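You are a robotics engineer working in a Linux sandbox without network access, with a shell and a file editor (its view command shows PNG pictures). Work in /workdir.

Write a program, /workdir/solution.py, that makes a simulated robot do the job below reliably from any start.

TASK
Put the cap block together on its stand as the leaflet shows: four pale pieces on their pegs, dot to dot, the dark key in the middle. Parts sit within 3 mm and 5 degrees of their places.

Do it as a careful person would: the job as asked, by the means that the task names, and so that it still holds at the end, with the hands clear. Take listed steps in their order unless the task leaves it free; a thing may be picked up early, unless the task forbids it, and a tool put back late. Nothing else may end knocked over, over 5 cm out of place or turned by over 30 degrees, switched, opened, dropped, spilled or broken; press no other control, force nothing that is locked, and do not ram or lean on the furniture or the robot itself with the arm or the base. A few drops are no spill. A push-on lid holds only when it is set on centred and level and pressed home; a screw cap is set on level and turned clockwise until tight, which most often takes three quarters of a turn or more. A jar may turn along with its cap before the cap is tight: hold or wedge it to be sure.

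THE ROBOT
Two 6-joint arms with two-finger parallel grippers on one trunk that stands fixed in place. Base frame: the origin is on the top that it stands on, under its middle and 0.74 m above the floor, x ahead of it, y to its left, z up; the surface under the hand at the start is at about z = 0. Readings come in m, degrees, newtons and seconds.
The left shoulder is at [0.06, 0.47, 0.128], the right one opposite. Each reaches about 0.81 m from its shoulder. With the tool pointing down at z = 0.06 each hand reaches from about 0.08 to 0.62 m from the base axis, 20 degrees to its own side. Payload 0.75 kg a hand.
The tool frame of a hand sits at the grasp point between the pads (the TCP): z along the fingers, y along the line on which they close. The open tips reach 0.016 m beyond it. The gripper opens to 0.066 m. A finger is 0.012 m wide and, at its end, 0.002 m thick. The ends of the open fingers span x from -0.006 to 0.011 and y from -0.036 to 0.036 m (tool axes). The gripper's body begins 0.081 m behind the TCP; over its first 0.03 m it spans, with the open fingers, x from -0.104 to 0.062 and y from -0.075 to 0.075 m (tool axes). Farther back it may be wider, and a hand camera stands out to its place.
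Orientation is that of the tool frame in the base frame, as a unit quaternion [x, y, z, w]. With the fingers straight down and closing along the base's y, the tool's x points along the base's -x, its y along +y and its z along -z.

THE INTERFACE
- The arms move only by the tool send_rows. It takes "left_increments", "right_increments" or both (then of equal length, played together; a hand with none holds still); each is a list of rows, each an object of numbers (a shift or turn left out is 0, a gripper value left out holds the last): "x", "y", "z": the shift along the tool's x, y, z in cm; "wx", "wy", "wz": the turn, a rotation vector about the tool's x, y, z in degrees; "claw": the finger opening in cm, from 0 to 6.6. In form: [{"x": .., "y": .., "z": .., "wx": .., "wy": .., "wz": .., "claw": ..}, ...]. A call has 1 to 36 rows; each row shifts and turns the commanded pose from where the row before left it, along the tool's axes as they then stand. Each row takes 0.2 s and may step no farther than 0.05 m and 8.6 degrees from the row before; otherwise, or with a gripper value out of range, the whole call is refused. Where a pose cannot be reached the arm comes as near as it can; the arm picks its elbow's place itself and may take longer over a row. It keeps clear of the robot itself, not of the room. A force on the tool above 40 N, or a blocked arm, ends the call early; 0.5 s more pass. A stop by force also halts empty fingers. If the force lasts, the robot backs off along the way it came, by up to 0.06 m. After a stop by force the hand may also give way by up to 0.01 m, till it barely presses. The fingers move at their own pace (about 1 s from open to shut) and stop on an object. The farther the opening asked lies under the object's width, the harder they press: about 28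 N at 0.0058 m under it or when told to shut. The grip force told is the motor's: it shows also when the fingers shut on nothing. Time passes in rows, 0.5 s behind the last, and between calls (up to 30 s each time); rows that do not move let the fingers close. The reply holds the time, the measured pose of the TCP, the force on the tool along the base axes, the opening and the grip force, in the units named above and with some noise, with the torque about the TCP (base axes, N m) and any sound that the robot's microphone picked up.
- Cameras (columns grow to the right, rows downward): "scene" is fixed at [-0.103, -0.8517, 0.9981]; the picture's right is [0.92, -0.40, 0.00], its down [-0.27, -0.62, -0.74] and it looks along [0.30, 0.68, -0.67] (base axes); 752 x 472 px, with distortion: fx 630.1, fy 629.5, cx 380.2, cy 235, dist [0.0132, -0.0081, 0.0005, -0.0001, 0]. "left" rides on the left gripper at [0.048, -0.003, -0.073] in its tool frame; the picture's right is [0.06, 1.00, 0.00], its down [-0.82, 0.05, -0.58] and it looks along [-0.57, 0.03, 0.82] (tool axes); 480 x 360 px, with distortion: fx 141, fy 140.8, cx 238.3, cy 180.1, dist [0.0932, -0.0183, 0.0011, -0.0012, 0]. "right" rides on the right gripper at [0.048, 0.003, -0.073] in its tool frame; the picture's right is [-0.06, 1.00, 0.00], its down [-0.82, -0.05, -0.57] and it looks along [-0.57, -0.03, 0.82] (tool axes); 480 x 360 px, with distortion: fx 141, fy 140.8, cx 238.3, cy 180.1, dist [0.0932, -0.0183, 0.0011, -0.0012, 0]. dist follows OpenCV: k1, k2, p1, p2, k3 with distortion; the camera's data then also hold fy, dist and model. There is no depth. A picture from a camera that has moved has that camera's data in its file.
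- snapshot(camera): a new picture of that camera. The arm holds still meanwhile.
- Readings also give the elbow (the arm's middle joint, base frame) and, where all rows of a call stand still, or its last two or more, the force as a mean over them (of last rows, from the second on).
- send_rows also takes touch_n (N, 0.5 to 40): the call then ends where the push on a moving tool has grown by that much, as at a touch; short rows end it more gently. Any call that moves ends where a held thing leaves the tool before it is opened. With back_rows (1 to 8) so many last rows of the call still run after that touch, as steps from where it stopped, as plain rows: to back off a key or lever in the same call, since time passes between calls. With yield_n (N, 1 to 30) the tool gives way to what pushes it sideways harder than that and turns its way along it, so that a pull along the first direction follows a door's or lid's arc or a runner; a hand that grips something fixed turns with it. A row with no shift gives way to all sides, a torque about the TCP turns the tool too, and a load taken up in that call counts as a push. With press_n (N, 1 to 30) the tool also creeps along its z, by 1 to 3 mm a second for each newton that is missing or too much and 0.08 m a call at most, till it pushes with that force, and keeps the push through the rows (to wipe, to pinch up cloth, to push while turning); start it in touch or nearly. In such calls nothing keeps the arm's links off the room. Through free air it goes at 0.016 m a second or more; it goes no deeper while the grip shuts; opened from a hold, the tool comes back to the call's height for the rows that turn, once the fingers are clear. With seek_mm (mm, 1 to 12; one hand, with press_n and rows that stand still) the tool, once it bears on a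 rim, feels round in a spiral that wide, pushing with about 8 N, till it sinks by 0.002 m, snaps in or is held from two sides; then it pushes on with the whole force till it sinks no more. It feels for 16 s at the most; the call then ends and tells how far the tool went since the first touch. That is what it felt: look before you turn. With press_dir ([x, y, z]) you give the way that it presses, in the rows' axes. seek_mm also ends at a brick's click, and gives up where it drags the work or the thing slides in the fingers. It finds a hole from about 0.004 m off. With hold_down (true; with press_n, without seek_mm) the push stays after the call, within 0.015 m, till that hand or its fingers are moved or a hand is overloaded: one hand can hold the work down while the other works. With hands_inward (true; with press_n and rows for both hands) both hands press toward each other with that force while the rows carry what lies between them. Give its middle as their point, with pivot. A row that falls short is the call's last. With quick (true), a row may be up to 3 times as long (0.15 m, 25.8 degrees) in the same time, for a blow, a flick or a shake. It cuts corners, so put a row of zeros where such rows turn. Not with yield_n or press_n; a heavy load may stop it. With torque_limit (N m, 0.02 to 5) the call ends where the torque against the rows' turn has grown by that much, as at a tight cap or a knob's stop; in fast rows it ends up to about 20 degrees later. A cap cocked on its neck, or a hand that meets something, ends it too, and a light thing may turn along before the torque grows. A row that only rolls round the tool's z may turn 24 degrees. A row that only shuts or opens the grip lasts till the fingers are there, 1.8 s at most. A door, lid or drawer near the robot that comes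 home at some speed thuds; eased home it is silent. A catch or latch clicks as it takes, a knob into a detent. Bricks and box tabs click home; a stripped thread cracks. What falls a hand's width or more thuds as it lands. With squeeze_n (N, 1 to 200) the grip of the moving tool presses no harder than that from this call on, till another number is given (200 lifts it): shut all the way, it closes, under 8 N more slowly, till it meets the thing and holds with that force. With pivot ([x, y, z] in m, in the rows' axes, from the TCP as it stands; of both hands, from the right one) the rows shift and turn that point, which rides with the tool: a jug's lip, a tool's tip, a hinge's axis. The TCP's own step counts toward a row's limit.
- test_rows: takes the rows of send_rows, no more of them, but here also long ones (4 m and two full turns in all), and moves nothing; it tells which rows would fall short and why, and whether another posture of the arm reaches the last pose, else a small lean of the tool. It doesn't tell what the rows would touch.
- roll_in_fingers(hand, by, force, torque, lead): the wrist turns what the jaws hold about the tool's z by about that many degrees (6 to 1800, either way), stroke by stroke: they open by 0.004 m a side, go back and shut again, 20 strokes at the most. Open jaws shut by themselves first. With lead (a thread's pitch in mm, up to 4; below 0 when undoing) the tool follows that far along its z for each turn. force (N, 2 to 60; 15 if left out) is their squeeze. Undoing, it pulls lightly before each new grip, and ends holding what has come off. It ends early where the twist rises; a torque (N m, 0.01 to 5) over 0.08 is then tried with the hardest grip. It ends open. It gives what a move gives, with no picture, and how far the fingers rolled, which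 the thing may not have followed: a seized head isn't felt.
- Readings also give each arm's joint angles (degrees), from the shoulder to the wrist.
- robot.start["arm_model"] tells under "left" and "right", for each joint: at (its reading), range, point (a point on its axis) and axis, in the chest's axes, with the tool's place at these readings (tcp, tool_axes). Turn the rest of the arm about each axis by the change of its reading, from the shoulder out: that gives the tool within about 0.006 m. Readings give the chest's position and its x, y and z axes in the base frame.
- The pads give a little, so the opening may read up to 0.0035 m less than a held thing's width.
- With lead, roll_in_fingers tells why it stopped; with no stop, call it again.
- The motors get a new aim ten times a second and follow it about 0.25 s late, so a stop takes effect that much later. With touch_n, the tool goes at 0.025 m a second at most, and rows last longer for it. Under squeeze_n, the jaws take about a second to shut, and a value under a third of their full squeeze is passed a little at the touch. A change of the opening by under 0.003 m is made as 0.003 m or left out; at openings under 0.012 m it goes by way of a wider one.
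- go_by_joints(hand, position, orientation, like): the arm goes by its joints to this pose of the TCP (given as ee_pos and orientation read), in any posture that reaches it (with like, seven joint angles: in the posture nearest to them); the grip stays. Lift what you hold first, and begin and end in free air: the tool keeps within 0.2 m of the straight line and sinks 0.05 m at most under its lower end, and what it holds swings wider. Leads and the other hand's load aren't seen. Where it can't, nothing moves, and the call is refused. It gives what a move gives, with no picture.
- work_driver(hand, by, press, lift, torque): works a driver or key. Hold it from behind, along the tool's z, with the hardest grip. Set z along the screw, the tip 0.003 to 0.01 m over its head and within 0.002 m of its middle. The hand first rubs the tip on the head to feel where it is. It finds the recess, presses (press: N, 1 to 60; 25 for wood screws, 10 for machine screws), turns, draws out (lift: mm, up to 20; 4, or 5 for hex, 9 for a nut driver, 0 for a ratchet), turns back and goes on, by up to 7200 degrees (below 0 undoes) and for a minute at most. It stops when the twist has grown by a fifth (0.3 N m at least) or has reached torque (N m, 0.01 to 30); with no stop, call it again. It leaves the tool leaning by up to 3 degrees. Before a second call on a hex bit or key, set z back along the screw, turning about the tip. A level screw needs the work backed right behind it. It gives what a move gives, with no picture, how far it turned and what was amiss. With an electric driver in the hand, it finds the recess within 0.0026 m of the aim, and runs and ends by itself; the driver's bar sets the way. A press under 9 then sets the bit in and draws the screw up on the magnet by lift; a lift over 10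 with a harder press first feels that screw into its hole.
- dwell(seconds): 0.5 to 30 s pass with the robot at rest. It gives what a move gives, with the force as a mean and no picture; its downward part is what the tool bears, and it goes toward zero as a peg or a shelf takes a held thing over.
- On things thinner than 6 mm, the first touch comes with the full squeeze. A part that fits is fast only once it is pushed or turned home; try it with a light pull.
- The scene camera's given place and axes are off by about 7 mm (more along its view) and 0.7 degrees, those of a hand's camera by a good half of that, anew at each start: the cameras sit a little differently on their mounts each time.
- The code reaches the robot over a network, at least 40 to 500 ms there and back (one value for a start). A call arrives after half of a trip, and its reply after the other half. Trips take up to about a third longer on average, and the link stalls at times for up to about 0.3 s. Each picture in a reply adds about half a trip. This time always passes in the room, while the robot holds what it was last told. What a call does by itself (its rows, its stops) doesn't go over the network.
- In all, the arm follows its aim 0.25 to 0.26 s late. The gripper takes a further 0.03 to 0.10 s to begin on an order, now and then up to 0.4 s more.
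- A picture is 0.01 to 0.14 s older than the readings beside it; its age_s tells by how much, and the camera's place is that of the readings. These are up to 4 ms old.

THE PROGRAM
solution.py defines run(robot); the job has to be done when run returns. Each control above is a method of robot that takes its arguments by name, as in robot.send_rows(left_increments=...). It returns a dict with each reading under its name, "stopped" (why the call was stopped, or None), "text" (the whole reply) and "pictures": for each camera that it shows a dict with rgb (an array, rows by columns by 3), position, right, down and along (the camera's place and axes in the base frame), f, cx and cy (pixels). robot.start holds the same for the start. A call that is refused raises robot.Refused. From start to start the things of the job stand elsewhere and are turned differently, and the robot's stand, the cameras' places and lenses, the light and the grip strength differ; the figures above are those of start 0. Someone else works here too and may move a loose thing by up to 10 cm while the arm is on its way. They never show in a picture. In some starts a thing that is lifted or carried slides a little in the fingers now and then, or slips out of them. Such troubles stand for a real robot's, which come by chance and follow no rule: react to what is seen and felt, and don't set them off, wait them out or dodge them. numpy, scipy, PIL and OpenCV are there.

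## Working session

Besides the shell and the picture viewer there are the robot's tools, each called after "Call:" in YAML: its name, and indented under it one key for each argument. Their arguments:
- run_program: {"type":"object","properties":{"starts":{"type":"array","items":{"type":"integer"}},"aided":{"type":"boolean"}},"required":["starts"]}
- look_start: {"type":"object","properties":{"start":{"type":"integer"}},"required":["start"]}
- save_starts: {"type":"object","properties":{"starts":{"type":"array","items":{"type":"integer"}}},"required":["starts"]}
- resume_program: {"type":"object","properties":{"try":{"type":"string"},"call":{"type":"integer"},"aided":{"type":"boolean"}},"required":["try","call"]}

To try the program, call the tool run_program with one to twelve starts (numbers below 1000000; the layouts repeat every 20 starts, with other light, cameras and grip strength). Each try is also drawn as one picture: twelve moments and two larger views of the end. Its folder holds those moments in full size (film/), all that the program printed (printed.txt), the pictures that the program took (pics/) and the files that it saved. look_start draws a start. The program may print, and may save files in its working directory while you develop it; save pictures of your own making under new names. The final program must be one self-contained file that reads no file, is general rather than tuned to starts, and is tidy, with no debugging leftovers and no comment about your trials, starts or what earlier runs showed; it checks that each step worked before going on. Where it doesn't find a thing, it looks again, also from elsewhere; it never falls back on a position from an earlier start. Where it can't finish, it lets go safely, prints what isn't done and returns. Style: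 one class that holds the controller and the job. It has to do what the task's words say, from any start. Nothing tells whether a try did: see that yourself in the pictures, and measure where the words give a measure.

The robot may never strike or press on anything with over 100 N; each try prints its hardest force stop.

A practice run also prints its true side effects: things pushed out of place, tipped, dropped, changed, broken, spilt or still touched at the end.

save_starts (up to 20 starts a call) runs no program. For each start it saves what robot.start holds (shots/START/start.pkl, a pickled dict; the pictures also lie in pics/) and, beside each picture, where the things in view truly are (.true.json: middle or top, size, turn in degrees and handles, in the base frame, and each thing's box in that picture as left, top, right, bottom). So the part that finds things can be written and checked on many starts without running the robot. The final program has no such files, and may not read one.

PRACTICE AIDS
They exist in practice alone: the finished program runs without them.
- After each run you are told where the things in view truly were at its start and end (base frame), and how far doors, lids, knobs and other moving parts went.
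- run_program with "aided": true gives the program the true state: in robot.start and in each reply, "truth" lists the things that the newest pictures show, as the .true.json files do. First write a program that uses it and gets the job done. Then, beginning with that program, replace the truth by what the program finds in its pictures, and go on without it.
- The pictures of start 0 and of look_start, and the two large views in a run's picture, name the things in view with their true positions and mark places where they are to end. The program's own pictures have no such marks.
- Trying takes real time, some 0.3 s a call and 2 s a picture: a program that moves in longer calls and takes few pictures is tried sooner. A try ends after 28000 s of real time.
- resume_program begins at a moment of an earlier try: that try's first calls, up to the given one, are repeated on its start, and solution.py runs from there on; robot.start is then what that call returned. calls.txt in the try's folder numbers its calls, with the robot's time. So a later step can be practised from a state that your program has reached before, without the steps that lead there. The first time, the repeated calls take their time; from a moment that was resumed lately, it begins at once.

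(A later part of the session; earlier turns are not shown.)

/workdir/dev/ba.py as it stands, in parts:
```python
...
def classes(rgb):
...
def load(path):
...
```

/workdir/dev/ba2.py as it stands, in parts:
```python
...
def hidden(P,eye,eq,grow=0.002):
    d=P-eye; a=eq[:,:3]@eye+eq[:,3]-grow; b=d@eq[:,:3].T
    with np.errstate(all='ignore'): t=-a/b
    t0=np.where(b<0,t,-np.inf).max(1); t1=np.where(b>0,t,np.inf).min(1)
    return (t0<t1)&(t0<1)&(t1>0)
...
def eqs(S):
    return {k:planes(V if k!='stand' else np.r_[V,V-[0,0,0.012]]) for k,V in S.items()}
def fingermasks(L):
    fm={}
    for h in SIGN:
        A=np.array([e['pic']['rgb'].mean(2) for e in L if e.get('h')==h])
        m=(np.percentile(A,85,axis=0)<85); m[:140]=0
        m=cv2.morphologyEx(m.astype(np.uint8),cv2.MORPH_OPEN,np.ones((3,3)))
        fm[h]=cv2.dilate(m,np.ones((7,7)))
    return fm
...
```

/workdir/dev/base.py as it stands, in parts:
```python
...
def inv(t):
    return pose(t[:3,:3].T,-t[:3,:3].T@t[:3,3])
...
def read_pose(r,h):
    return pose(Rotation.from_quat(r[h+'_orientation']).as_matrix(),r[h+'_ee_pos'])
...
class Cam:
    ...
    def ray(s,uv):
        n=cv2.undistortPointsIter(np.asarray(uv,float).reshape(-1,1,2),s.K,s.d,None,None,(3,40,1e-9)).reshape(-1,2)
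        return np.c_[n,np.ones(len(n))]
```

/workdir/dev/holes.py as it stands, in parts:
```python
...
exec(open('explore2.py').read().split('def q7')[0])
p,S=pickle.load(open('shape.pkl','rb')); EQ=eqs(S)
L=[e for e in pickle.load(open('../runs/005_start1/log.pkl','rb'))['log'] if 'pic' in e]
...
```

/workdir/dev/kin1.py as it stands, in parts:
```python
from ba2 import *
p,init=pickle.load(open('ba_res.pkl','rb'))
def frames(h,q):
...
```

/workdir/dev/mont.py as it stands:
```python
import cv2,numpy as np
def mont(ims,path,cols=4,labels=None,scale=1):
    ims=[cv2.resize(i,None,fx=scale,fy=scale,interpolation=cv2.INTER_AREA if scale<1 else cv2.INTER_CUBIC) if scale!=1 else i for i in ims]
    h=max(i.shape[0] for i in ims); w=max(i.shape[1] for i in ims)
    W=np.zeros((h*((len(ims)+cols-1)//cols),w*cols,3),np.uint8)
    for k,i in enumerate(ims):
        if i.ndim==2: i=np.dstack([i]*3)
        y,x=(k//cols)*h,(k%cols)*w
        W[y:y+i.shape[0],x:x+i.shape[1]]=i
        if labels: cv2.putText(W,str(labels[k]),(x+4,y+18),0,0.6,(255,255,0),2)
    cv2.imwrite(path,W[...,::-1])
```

View /workdir/v/b.png

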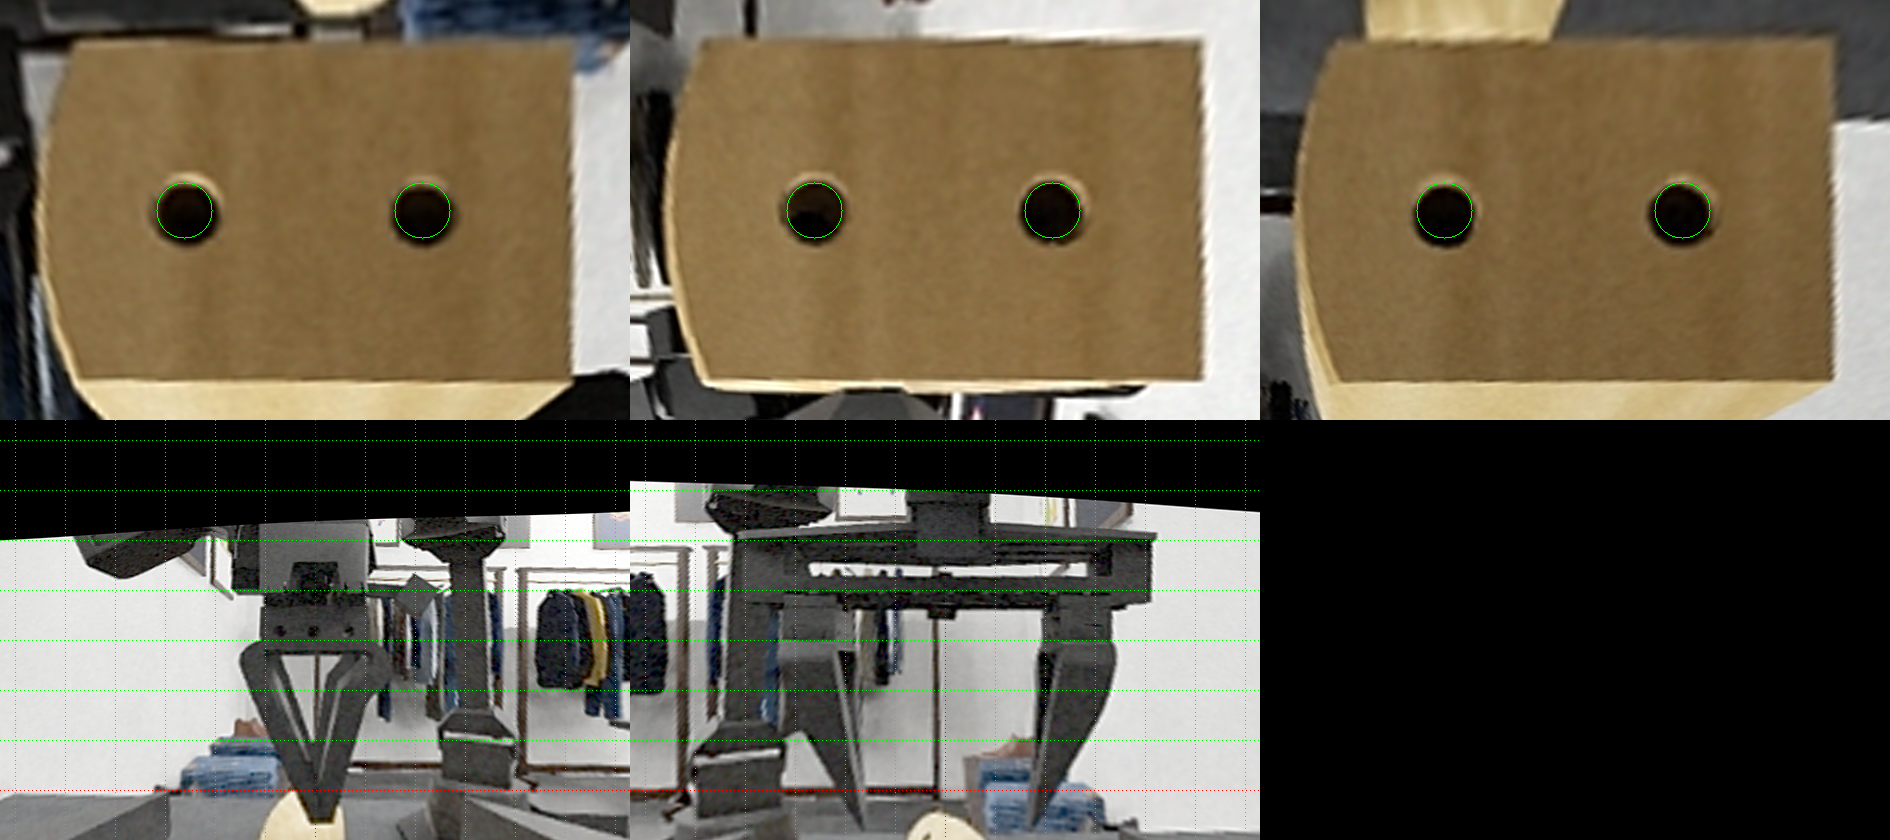

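```bash
cd /workdir/dev; cat > dots.py <<'E'
from ba2 import *
p,init=pickle.load(open('ba_res.pkl','rb')); _,S=pickle.load(open('shape.pkl','rb')); EQ=eqs(S)
rays={}
MT={'left':[],'right':[]}
for path,poses,Ts in init:
    L,objs=load(path); fm=fingermasks(L)
    for e,T in zip(L[1:],Ts[1:]):
        c=Cam(e['pic']); pale,dark,f=classes(c.rgb); r,g,b=f.transpose(2,0,1); s=f.sum(2)
        MT[e['h']].append(inv(read_pose(e['r'],e['h']))@c.T)
        sc={'brow':((r-np.maximum(g,b))/s>0.25)&(r>90),'nape':(b-np.maximum(g,r))/s>0.08,'green':(g-np.maximum(r,b))/s>0.06,'black':s<200}
        for nm,m in sc.items():
            n,lab,st,ce=cv2.connectedComponentsWithStats(m.astype(np.uint8))
            for i in range(1,n):
                if not 12<st[i,4]<900 or min(st[i,2:4])<4: continue
                k=(lab==i).astype(np.uint8); ring=cv2.dilate(k,np.ones((7,7)))-cv2.dilate(k,np.ones((5,5)))
                for on in (nm,'stand'):
                    if (pale[ring>0].mean()<0.9 if on==nm else pale[ring>0].mean()>0.05): continue
                    M=inv(poses[on])@T; d=M[:3,:3]@c.ray(ce[i])[0]; d/=np.linalg.norm(d)
                    if on=='stand':
                        P=M[:3,3]-d*M[2,3]/d[2]; ref=np.array({'brow':[-.1015,0,0],'nape':[.1015,0,0],'green':[0,.0847,0],'black':[0,-.0847,0]}[nm])
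                        if np.linalg.norm(P-ref)>0.003: continue
                    elif not hidden((M[:3,3]+d)[None],M[:3,3],EQ[nm],0)[0]: continue
                    rays.setdefault((on,nm),[]).append((M[:3,3],d,st[i,4]))
for k,R in rays.items():
    O=np.array([r[0] for r in R]); D=np.array([r[1] for r in R])
    f=lambda x:np.cross(x-O,D).ravel()/np.repeat(np.linalg.norm(x-O,axis=1),3)*141
    r=least_squares(f,S[k[0]].mean(0),loss='cauchy',f_scale=0.4); print(k,len(R),r.x*1000,np.median(abs(r.fun)))
for h in MT:
    A=np.mean(MT[h],0); print(h,A)
E
python3 dots.py; python3 -c "
from mont import *; from ba import *
ims=[]
for s in range(20):
    D=pickle.load(open(f'../shots/{s}/start.pkl','rb'))
    for k in ('scene','left'):
        rgb=D['pictures'][k]['rgb']; pale,dark,f=classes(rgb); o=rgb.copy(); o[pale]=o[pale]//2+np.uint8([0,100,0]); o[dark]=(255,0,255)
        if s%2==0 or k=='left': ims.append(cv2.resize(o,(480,300)) if k=='scene' else o[:300])
mont(ims[:20],'../v/a.png',4)
"
```

```text
('brow', 'brow') 27 [-77.7333   0.0199  70.9472] 0.06186802961513875
('stand', 'nape') 41 [-0. -0.  0.] 25.99585565126554
('stand', 'green') 39 [-0. -0.  0.] 11.608757166149479
('black', 'black') 10 [ -5.3978 -59.2784  70.9653] 0.12298892409864619
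('stand', 'brow') 6 [-0. -0.  0.] 31.626012942009567
('stand', 'black') 17 [-0. -0.  0.] 10.434818794836273
('nape', 'nape') 16 [67.8546 -0.1097 71.0122] 0.05998617941175849
('green', 'green') 11 [-5.1987 59.2256 71.4385] 0.09874134924273069
left [[ 0.0606 -0.8165 -0.5742  0.0476]
 [ 0.9982  0.0496  0.0348 -0.0027]
 [ 0.0001 -0.5752  0.818  -0.0729]
 [ 0.      0.      0.      1.    ]]
right [[-0.0593 -0.8169 -0.5737  0.0478]
 [ 0.9982 -0.0487 -0.0338  0.003 ]
 [-0.0003 -0.5747  0.8183 -0.0729]
 [ 0.      0.      0.      1.    ]]
```

View /workdir/v/a.png

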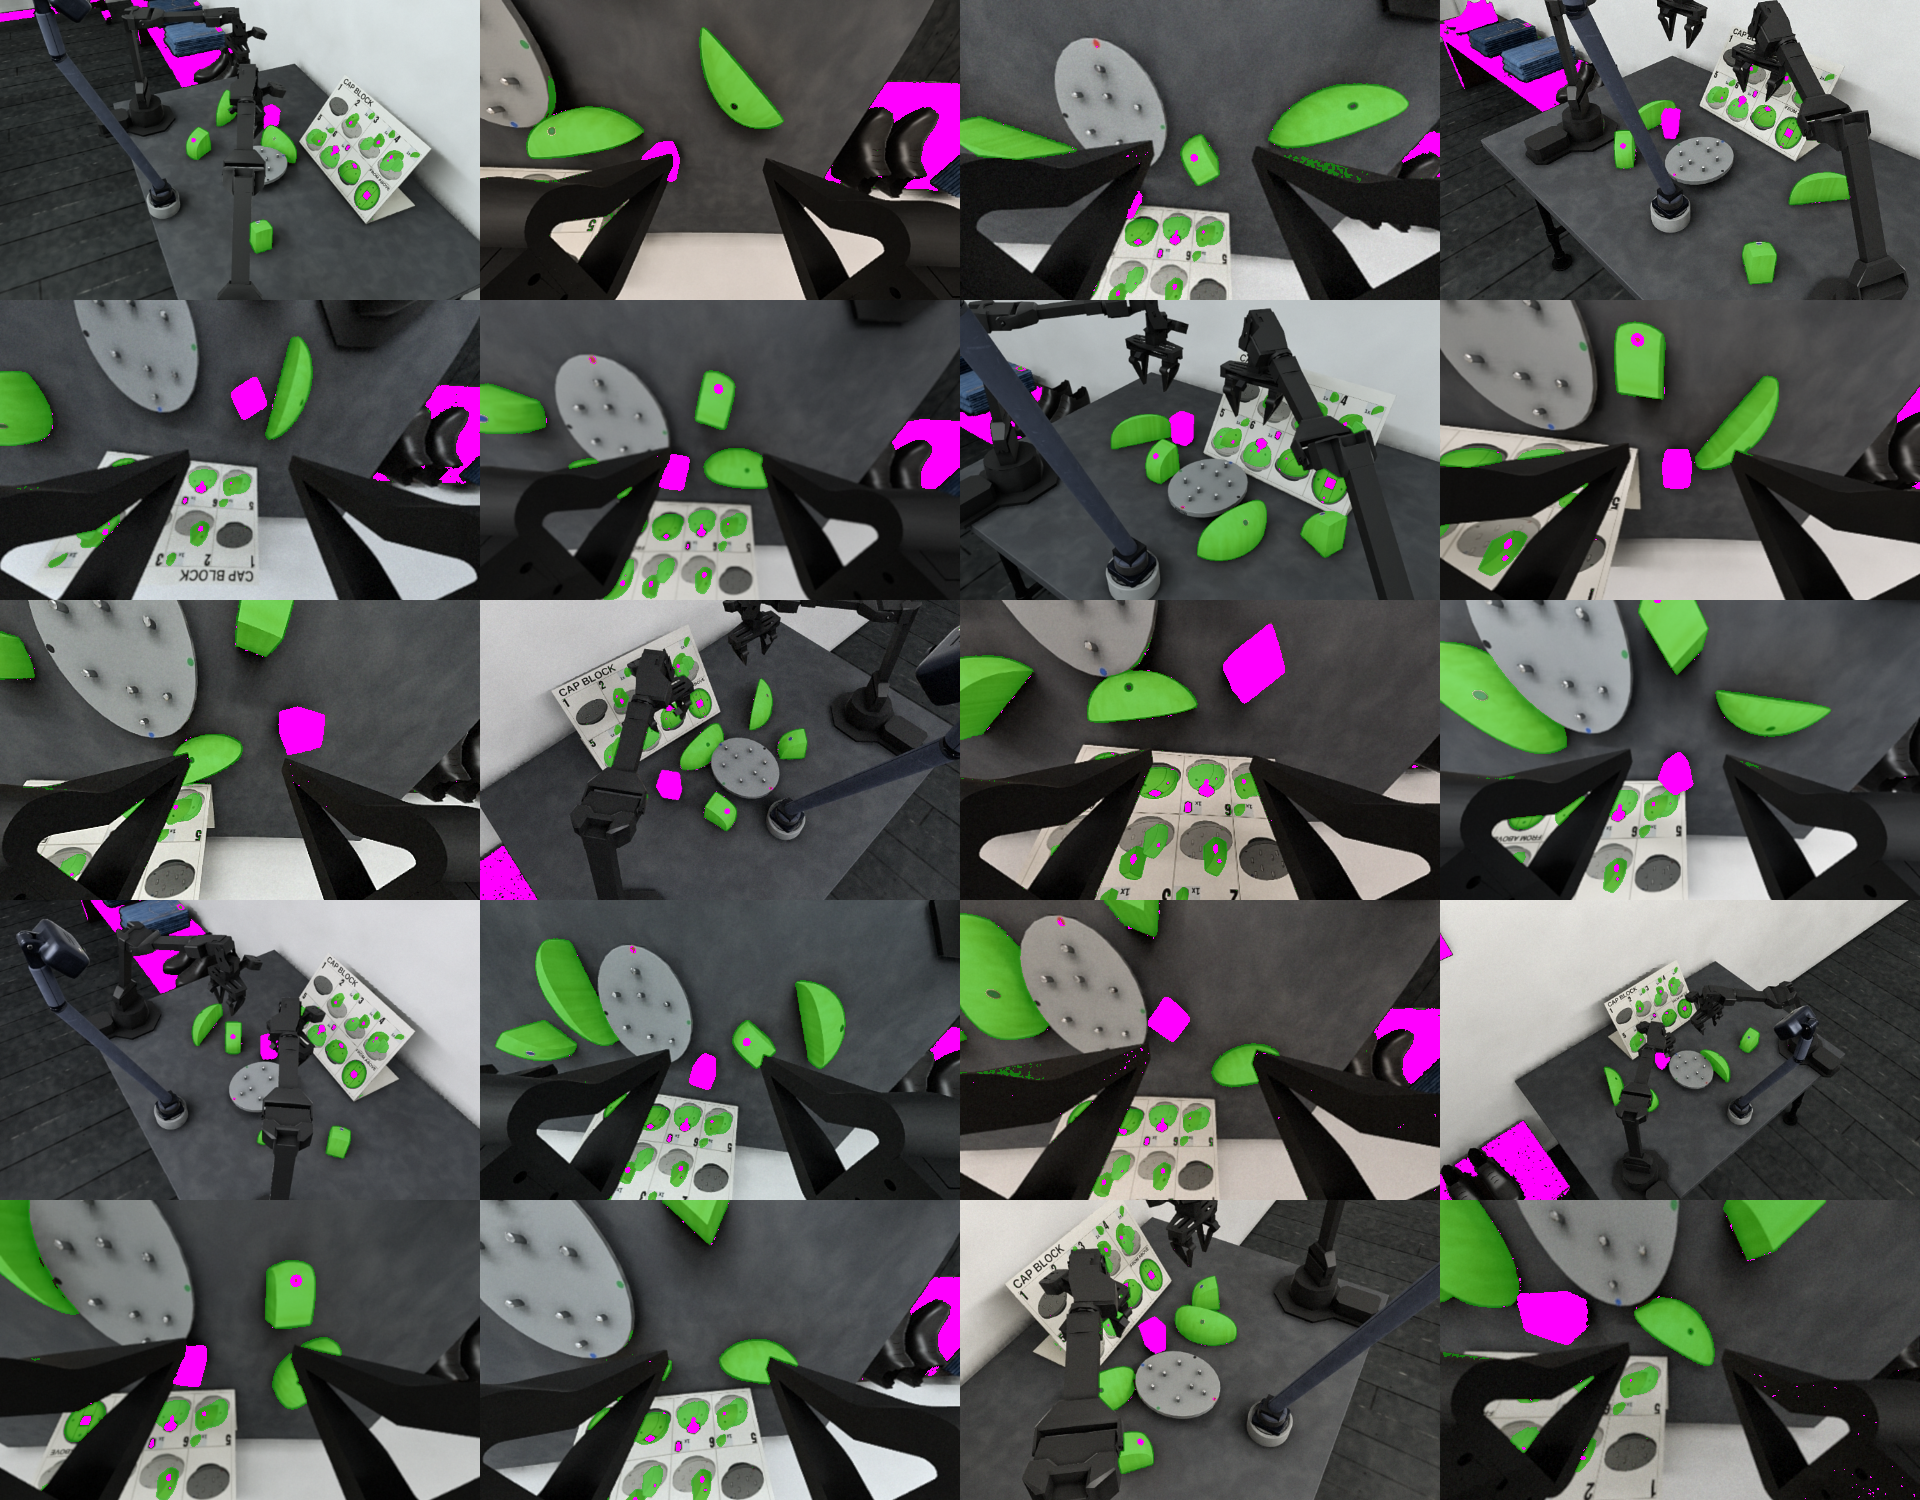

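```bash
cd /workdir; ls; ls dev; cat dev/base.py; cat dev/ba.py
```

```text
dev
pics
runs
shots
solution.py
start0
v
ba.py
ba2.py
ba3.py
ba_by.pkl
ba_init.pkl
ba_res.pkl
base.py
dots.py
explore1.py
explore2.py
holes.py
k0.py
kin1.py
kin2.py
mont.py
pegs.py
pl.py
rect.pkl
shape.pkl
st.py
t1.py
import numpy as np, cv2
from scipy.spatial.transform import Rotation
np.set_printoptions(precision=4,suppress=True,linewidth=200)

def rot(v):
    return cv2.Rodrigues(np.asarray(v,float))[0]
def rotvec(m):
    return Rotation.from_matrix(m).as_rotvec()
def pose(r=None,p=(0,0,0)):
    t=np.eye(4)
    if r is not None: t[:3,:3]=r
    t[:3,3]=p
    return t
def inv(t):
    return pose(t[:3,:3].T,-t[:3,:3].T@t[:3,3])
def rx(a): return rot([a,0,0])
def ry(a): return rot([0,a,0])
def rz(a): return rot([0,0,a])
def apply(t,p): return np.asarray(p)@t[:3,:3].T+t[:3,3]
DOWN=np.diag([-1.,1,-1])
SIGN={'left':-1,'right':1}
LIM=np.radians([[-175,175],[-104,70],[2,178],[-175,175],[-105,126],[-175,175]])
def shoulder(h): return np.array([0.06,-0.47*SIGN[h],0.128])
def fk(h,q):
    s=SIGN[h]
    t=pose(rz(s*q[0])@ry(q[1]),shoulder(h))
    t=t@pose(ry(q[2]),[0.0596,0,0.3])
    t=t@pose(rz(s*q[3])@ry(q[4])@rz(s*q[5]),[0,0,0.3])
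    return t@pose(None,[0,0,0.1997])
def ik(h,t):
    s=SIGN[h]
    w=t[:3,3]-0.1997*t[:3,2]-shoulder(h)
    a=np.arctan2(w[1],w[0]); r=np.hypot(w[0],w[1]); d=np.hypot(r,w[2])
    l1=np.hypot(0.0596,0.3); off=np.arctan2(0.0596,0.3)
    c=(d*d-l1*l1-0.09)/(2*l1*0.3)
    if abs(c)>1: return None
    b=np.arccos(c)
    q1=np.arctan2(r,w[2])-np.arctan2(0.3*np.sin(b),l1+0.3*np.cos(b))-off
    q2=b+off
    m=(rz(a)@ry(q1+q2)).T@t[:3,:3]
    q4=np.arccos(np.clip(m[2,2],-1,1))
    q3=np.arctan2(m[1,2],m[0,2]); q5=np.arctan2(m[2,1],-m[2,0])
    return np.array([s*a,q1,q2,s*q3,q4,s*q5])
def read_pose(r,h):
    return pose(Rotation.from_quat(r[h+'_orientation']).as_matrix(),r[h+'_ee_pos'])
def read_q(r,h):
    return np.radians(np.delete(np.array(r[h+'_joint angles']),2))
class Cam:
    def __init__(s,p):
        s.rgb=p.get('rgb')
        m=np.array([p['right'],p['down'],p['along']],float).T
        u,_,vt=np.linalg.svd(m)
        s.T=pose(u@vt,p['position'])
        s.f=np.array([p['f'],p.get('fy',p['f'])]); s.c=np.array([p['cx'],p['cy']]); s.d=np.array(p.get('dist',np.zeros(5)),float)
        s.K=np.array([[s.f[0],0,s.c[0]],[0,s.f[1],s.c[1]],[0,0,1]])
    def px(s,P):
        P=np.asarray(P,float); x=P[...,0]/P[...,2]; y=P[...,1]/P[...,2]
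        r2=x*x+y*y; k1,k2,p1,p2,k3=s.d
        g=1+r2*(k1+r2*(k2+r2*k3))
        return np.stack([x*g+2*p1*x*y+p2*(r2+2*x*x),y*g+p1*(r2+2*y*y)+2*p2*x*y],-1)*s.f+s.c
    def proj(s,P,T=None):
        return s.px(apply(inv(s.T if T is None else T),P))
    def ray(s,uv):
        n=cv2.undistortPointsIter(np.asarray(uv,float).reshape(-1,1,2),s.K,s.d,None,None,(3,40,1e-9)).reshape(-1,2)
        return np.c_[n,np.ones(len(n))]
from base import *
from mont import mont
import pickle
from scipy.spatial import ConvexHull
from scipy.optimize import least_squares
from scipy.ndimage import map_coordinates
# block frame: x toward nape, y toward green side, z up
P0=dict(a=0.095,b=0.077,H=0.0875,m=3.4,mc=0,mc2=0,k=2.6,kc=0,kc2=0,r1=0,r2=0,xc=0,x1=-0.004,x2=0,x3=0,egg=0.03,egg1=0,sq=0,w=0.0246,ws=0.0246,g0=0.0177,g1=0.0262,k0=0.018,k1=0.0262,kw=0.0246,kdz=0,sa=0.1067,sb=0.0897,segg=0,sz=0.049,N=32,bias=0.1,biass=0.1,biask=0)
def surf(p,u,t):
    """u: height fraction, t: angle (0 = nape)"""
    u=np.clip(u,0,1); c,s=np.cos(t),np.sin(t)
    m=p['m']+p['mc']*c+p['mc2']*c*c; k=p['k']+p['kc']*c+p['kc2']*c*c
    r=(1-u**m)**(1/k)*(1+p['r1']*u+p['r2']*u*u)
    x=p['a']*r*c+p['xc']+p['x1']*u+p['x2']*u*u+p['x3']*u**3
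    y=p['b']*r*s*(1+(p['egg']+p['egg1']*u)*c+p['sq']*c*c)
    return x,y
def bisect(f,lo,hi):
    lo=np.array(lo,float);hi=np.array(hi,float)
    for _ in range(45):
        m=(lo+hi)/2; g=f(m)>0; lo=np.where(g,m,lo); hi=np.where(g,hi,m)
    return (lo+hi)/2
def xat(p,u,y,front):
    z=0*u+0*y
    if front: t=np.pi-bisect(lambda t:np.abs(y)-surf(p,u,np.pi-t)[1],z,z+np.pi/2)
    else: t=bisect(lambda t:np.abs(y)-surf(p,u,t)[1],z,z+np.pi/2)
    return surf(p,u,t)[0]
def shapes(p):
    S={}; H=p['H']
    lv=np.sin(np.linspace(0,np.pi/2,22)); K=[]
    for name,front in(('brow',True),('nape',False)):
        ys=np.linspace(-p['w'],p['w'],9); sg=-1 if front else 1
        gap=lambda u:p['g0']+(p['g1']-p['g0'])*u
        ut=bisect(lambda u:sg*xat(p,u,ys,front)-gap(u),0*ys,0*ys+1)
        U=lv[:,None]*ut; Y=ys+0*U; X=xat(p,U,Y,front)
        S[name]=np.r_[np.c_[X.ravel(),Y.ravel(),H*U.ravel()],[[sg*p['g0'],p['w'],0],[sg*p['g0'],-p['w'],0]]]
        K+=[np.c_[sg*(p['k0']+(p['k1']-p['k0'])*ut),ys*p['kw']/p['w'],ut*H+p['kdz']],[[sg*p['k0'],p['kw'],0],[sg*p['k0'],-p['kw'],0]]]
    for x in np.linspace(-0.018,0.018,5):
        ys=np.linspace(-p['w'],p['w'],5); front=x<p['xc']+p['x1']+p['x2']+p['x3']; sg=-1 if front else 1
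        ut=bisect(lambda u:np.where(surf(p,u,np.pi/2)[1]>abs(ys),sg*(xat(p,u,ys,front)-x),-1),0*ys,0*ys+1)
        K.append(np.c_[x+0*ys,ys*p['kw']/p['w'],ut*H+p['kdz']])
    S['key']=np.concatenate(K)
    ut=bisect(lambda u:surf(p,u,np.pi/2)[1]-p['ws'],0,1)
    U=lv[:,None]*ut*np.ones(33); z=0*U
    t0=bisect(lambda t:p['ws']-surf(p,U,t)[1],z,z+np.pi/2); t1=np.pi-bisect(lambda t:p['ws']-surf(p,U,np.pi-t)[1],z,z+np.pi/2)
    X,Y=surf(p,U,t0+(t1-t0)*np.linspace(0,1,33)); S['green']=np.c_[X.ravel(),Y.ravel(),H*U.ravel()]; S['black']=S['green']*[1,-1,1]
    N=int(p['N']); t=np.arange(N)*2*np.pi/N
    S['stand']=np.c_[p['sa']*np.cos(t),p['sb']*np.sin(t)*(1+p['segg']*np.cos(t)),0*t]
    return S
def classes(rgb):
    f=cv2.GaussianBlur(rgb.astype(np.float32),(0,0),0.7)+4
    s=f.sum(2); ch=f/s[...,None]
    ok=(s>90)&(s<700)
    med=np.median(ch[ok],0); f=f/(3*med)
    r,g,b=f[...,0],f[...,1],f[...,2]
    warm=(r-b)/(r+b); hue=(g-b)/np.maximum(r-b,1)
    pale=(warm>0.07)&(hue>0.5)&(hue<1.05)&(r>45)
    dark=(warm>0.14)&(hue<=0.5)&(hue>0.05)&(r>20)
    return pale,dark,f
def hull_px(c,V):
    V=V[V[:,2]>0.01]
    if len(V)<3: return None
    n=V[:,:2]/V[:,2:]; h=n[cv2.convexHull(n.astype(np.float32),returnPoints=False)[:,0]]
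    out=[]
    for a,b in zip(h,np.roll(h,-1,0)):
        k=int(min(40,np.linalg.norm(b-a)*c.f[0]/6))+1; out.append(a+(b-a)*np.arange(k)[:,None]/k)
    n=np.concatenate(out); r=np.linalg.norm(n,axis=1,keepdims=True); n=n*np.minimum(1,(2.05 if c.f[0]<200 else 1.3)/r)
    return c.px(np.c_[n,np.ones(len(n))])
def load(path):
    D=pickle.load(open(path,'rb')); objs={}; k=0
    S=shapes(P0)
    for t in D['truth']:
        nm=t['name'].split()[0]
        if nm=='cap': continue
        if nm=='side': nm=['green','black'][k]; k+=1
        if nm=='block': nm='key'
        objs[nm]=(np.array(t['centre']),np.radians(t['yaw']+90))
    return D['log'],objs
def objpose(S,nm,c,yaw):
    V=S[nm]; mid=(V.min(0)+V.max(0))/2; mid[2]=0
    return pose(rz(yaw),np.r_[c[:2],0]-rz(yaw)@mid)
def draw(c,T,S,poses,scale=2):
    im=cv2.resize(c.rgb,None,fx=scale,fy=scale,interpolation=cv2.INTER_CUBIC)
    for nm,W in poses.items():
        h=hull_px(c,apply(inv(T)@W,S[nm]))
        if h is not None: cv2.polylines(im,[np.int32(((h+0.5)*scale-0.5)*16)],True,(255,0,255),1,cv2.LINE_AA,4)
    return im
if __name__=='__main__':
    L,objs=load('../runs/004_start8/log.pkl'); S=shapes(P0)
    for k,V in S.items(): print(k,V.min(0),V.max(0))
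    poses={k:objpose(S,k,*v) for k,v in objs.items()}
    poses['stand']=pose(None,[0.29,-0.06,0.05])
    ims=[]
    for i in [0,1,10,18]:
        c=Cam(L[i]['pic']); ims.append(draw(c,c.T,S,poses,2 if i else 1))
    mont(ims,'../v/a.png',2)
```

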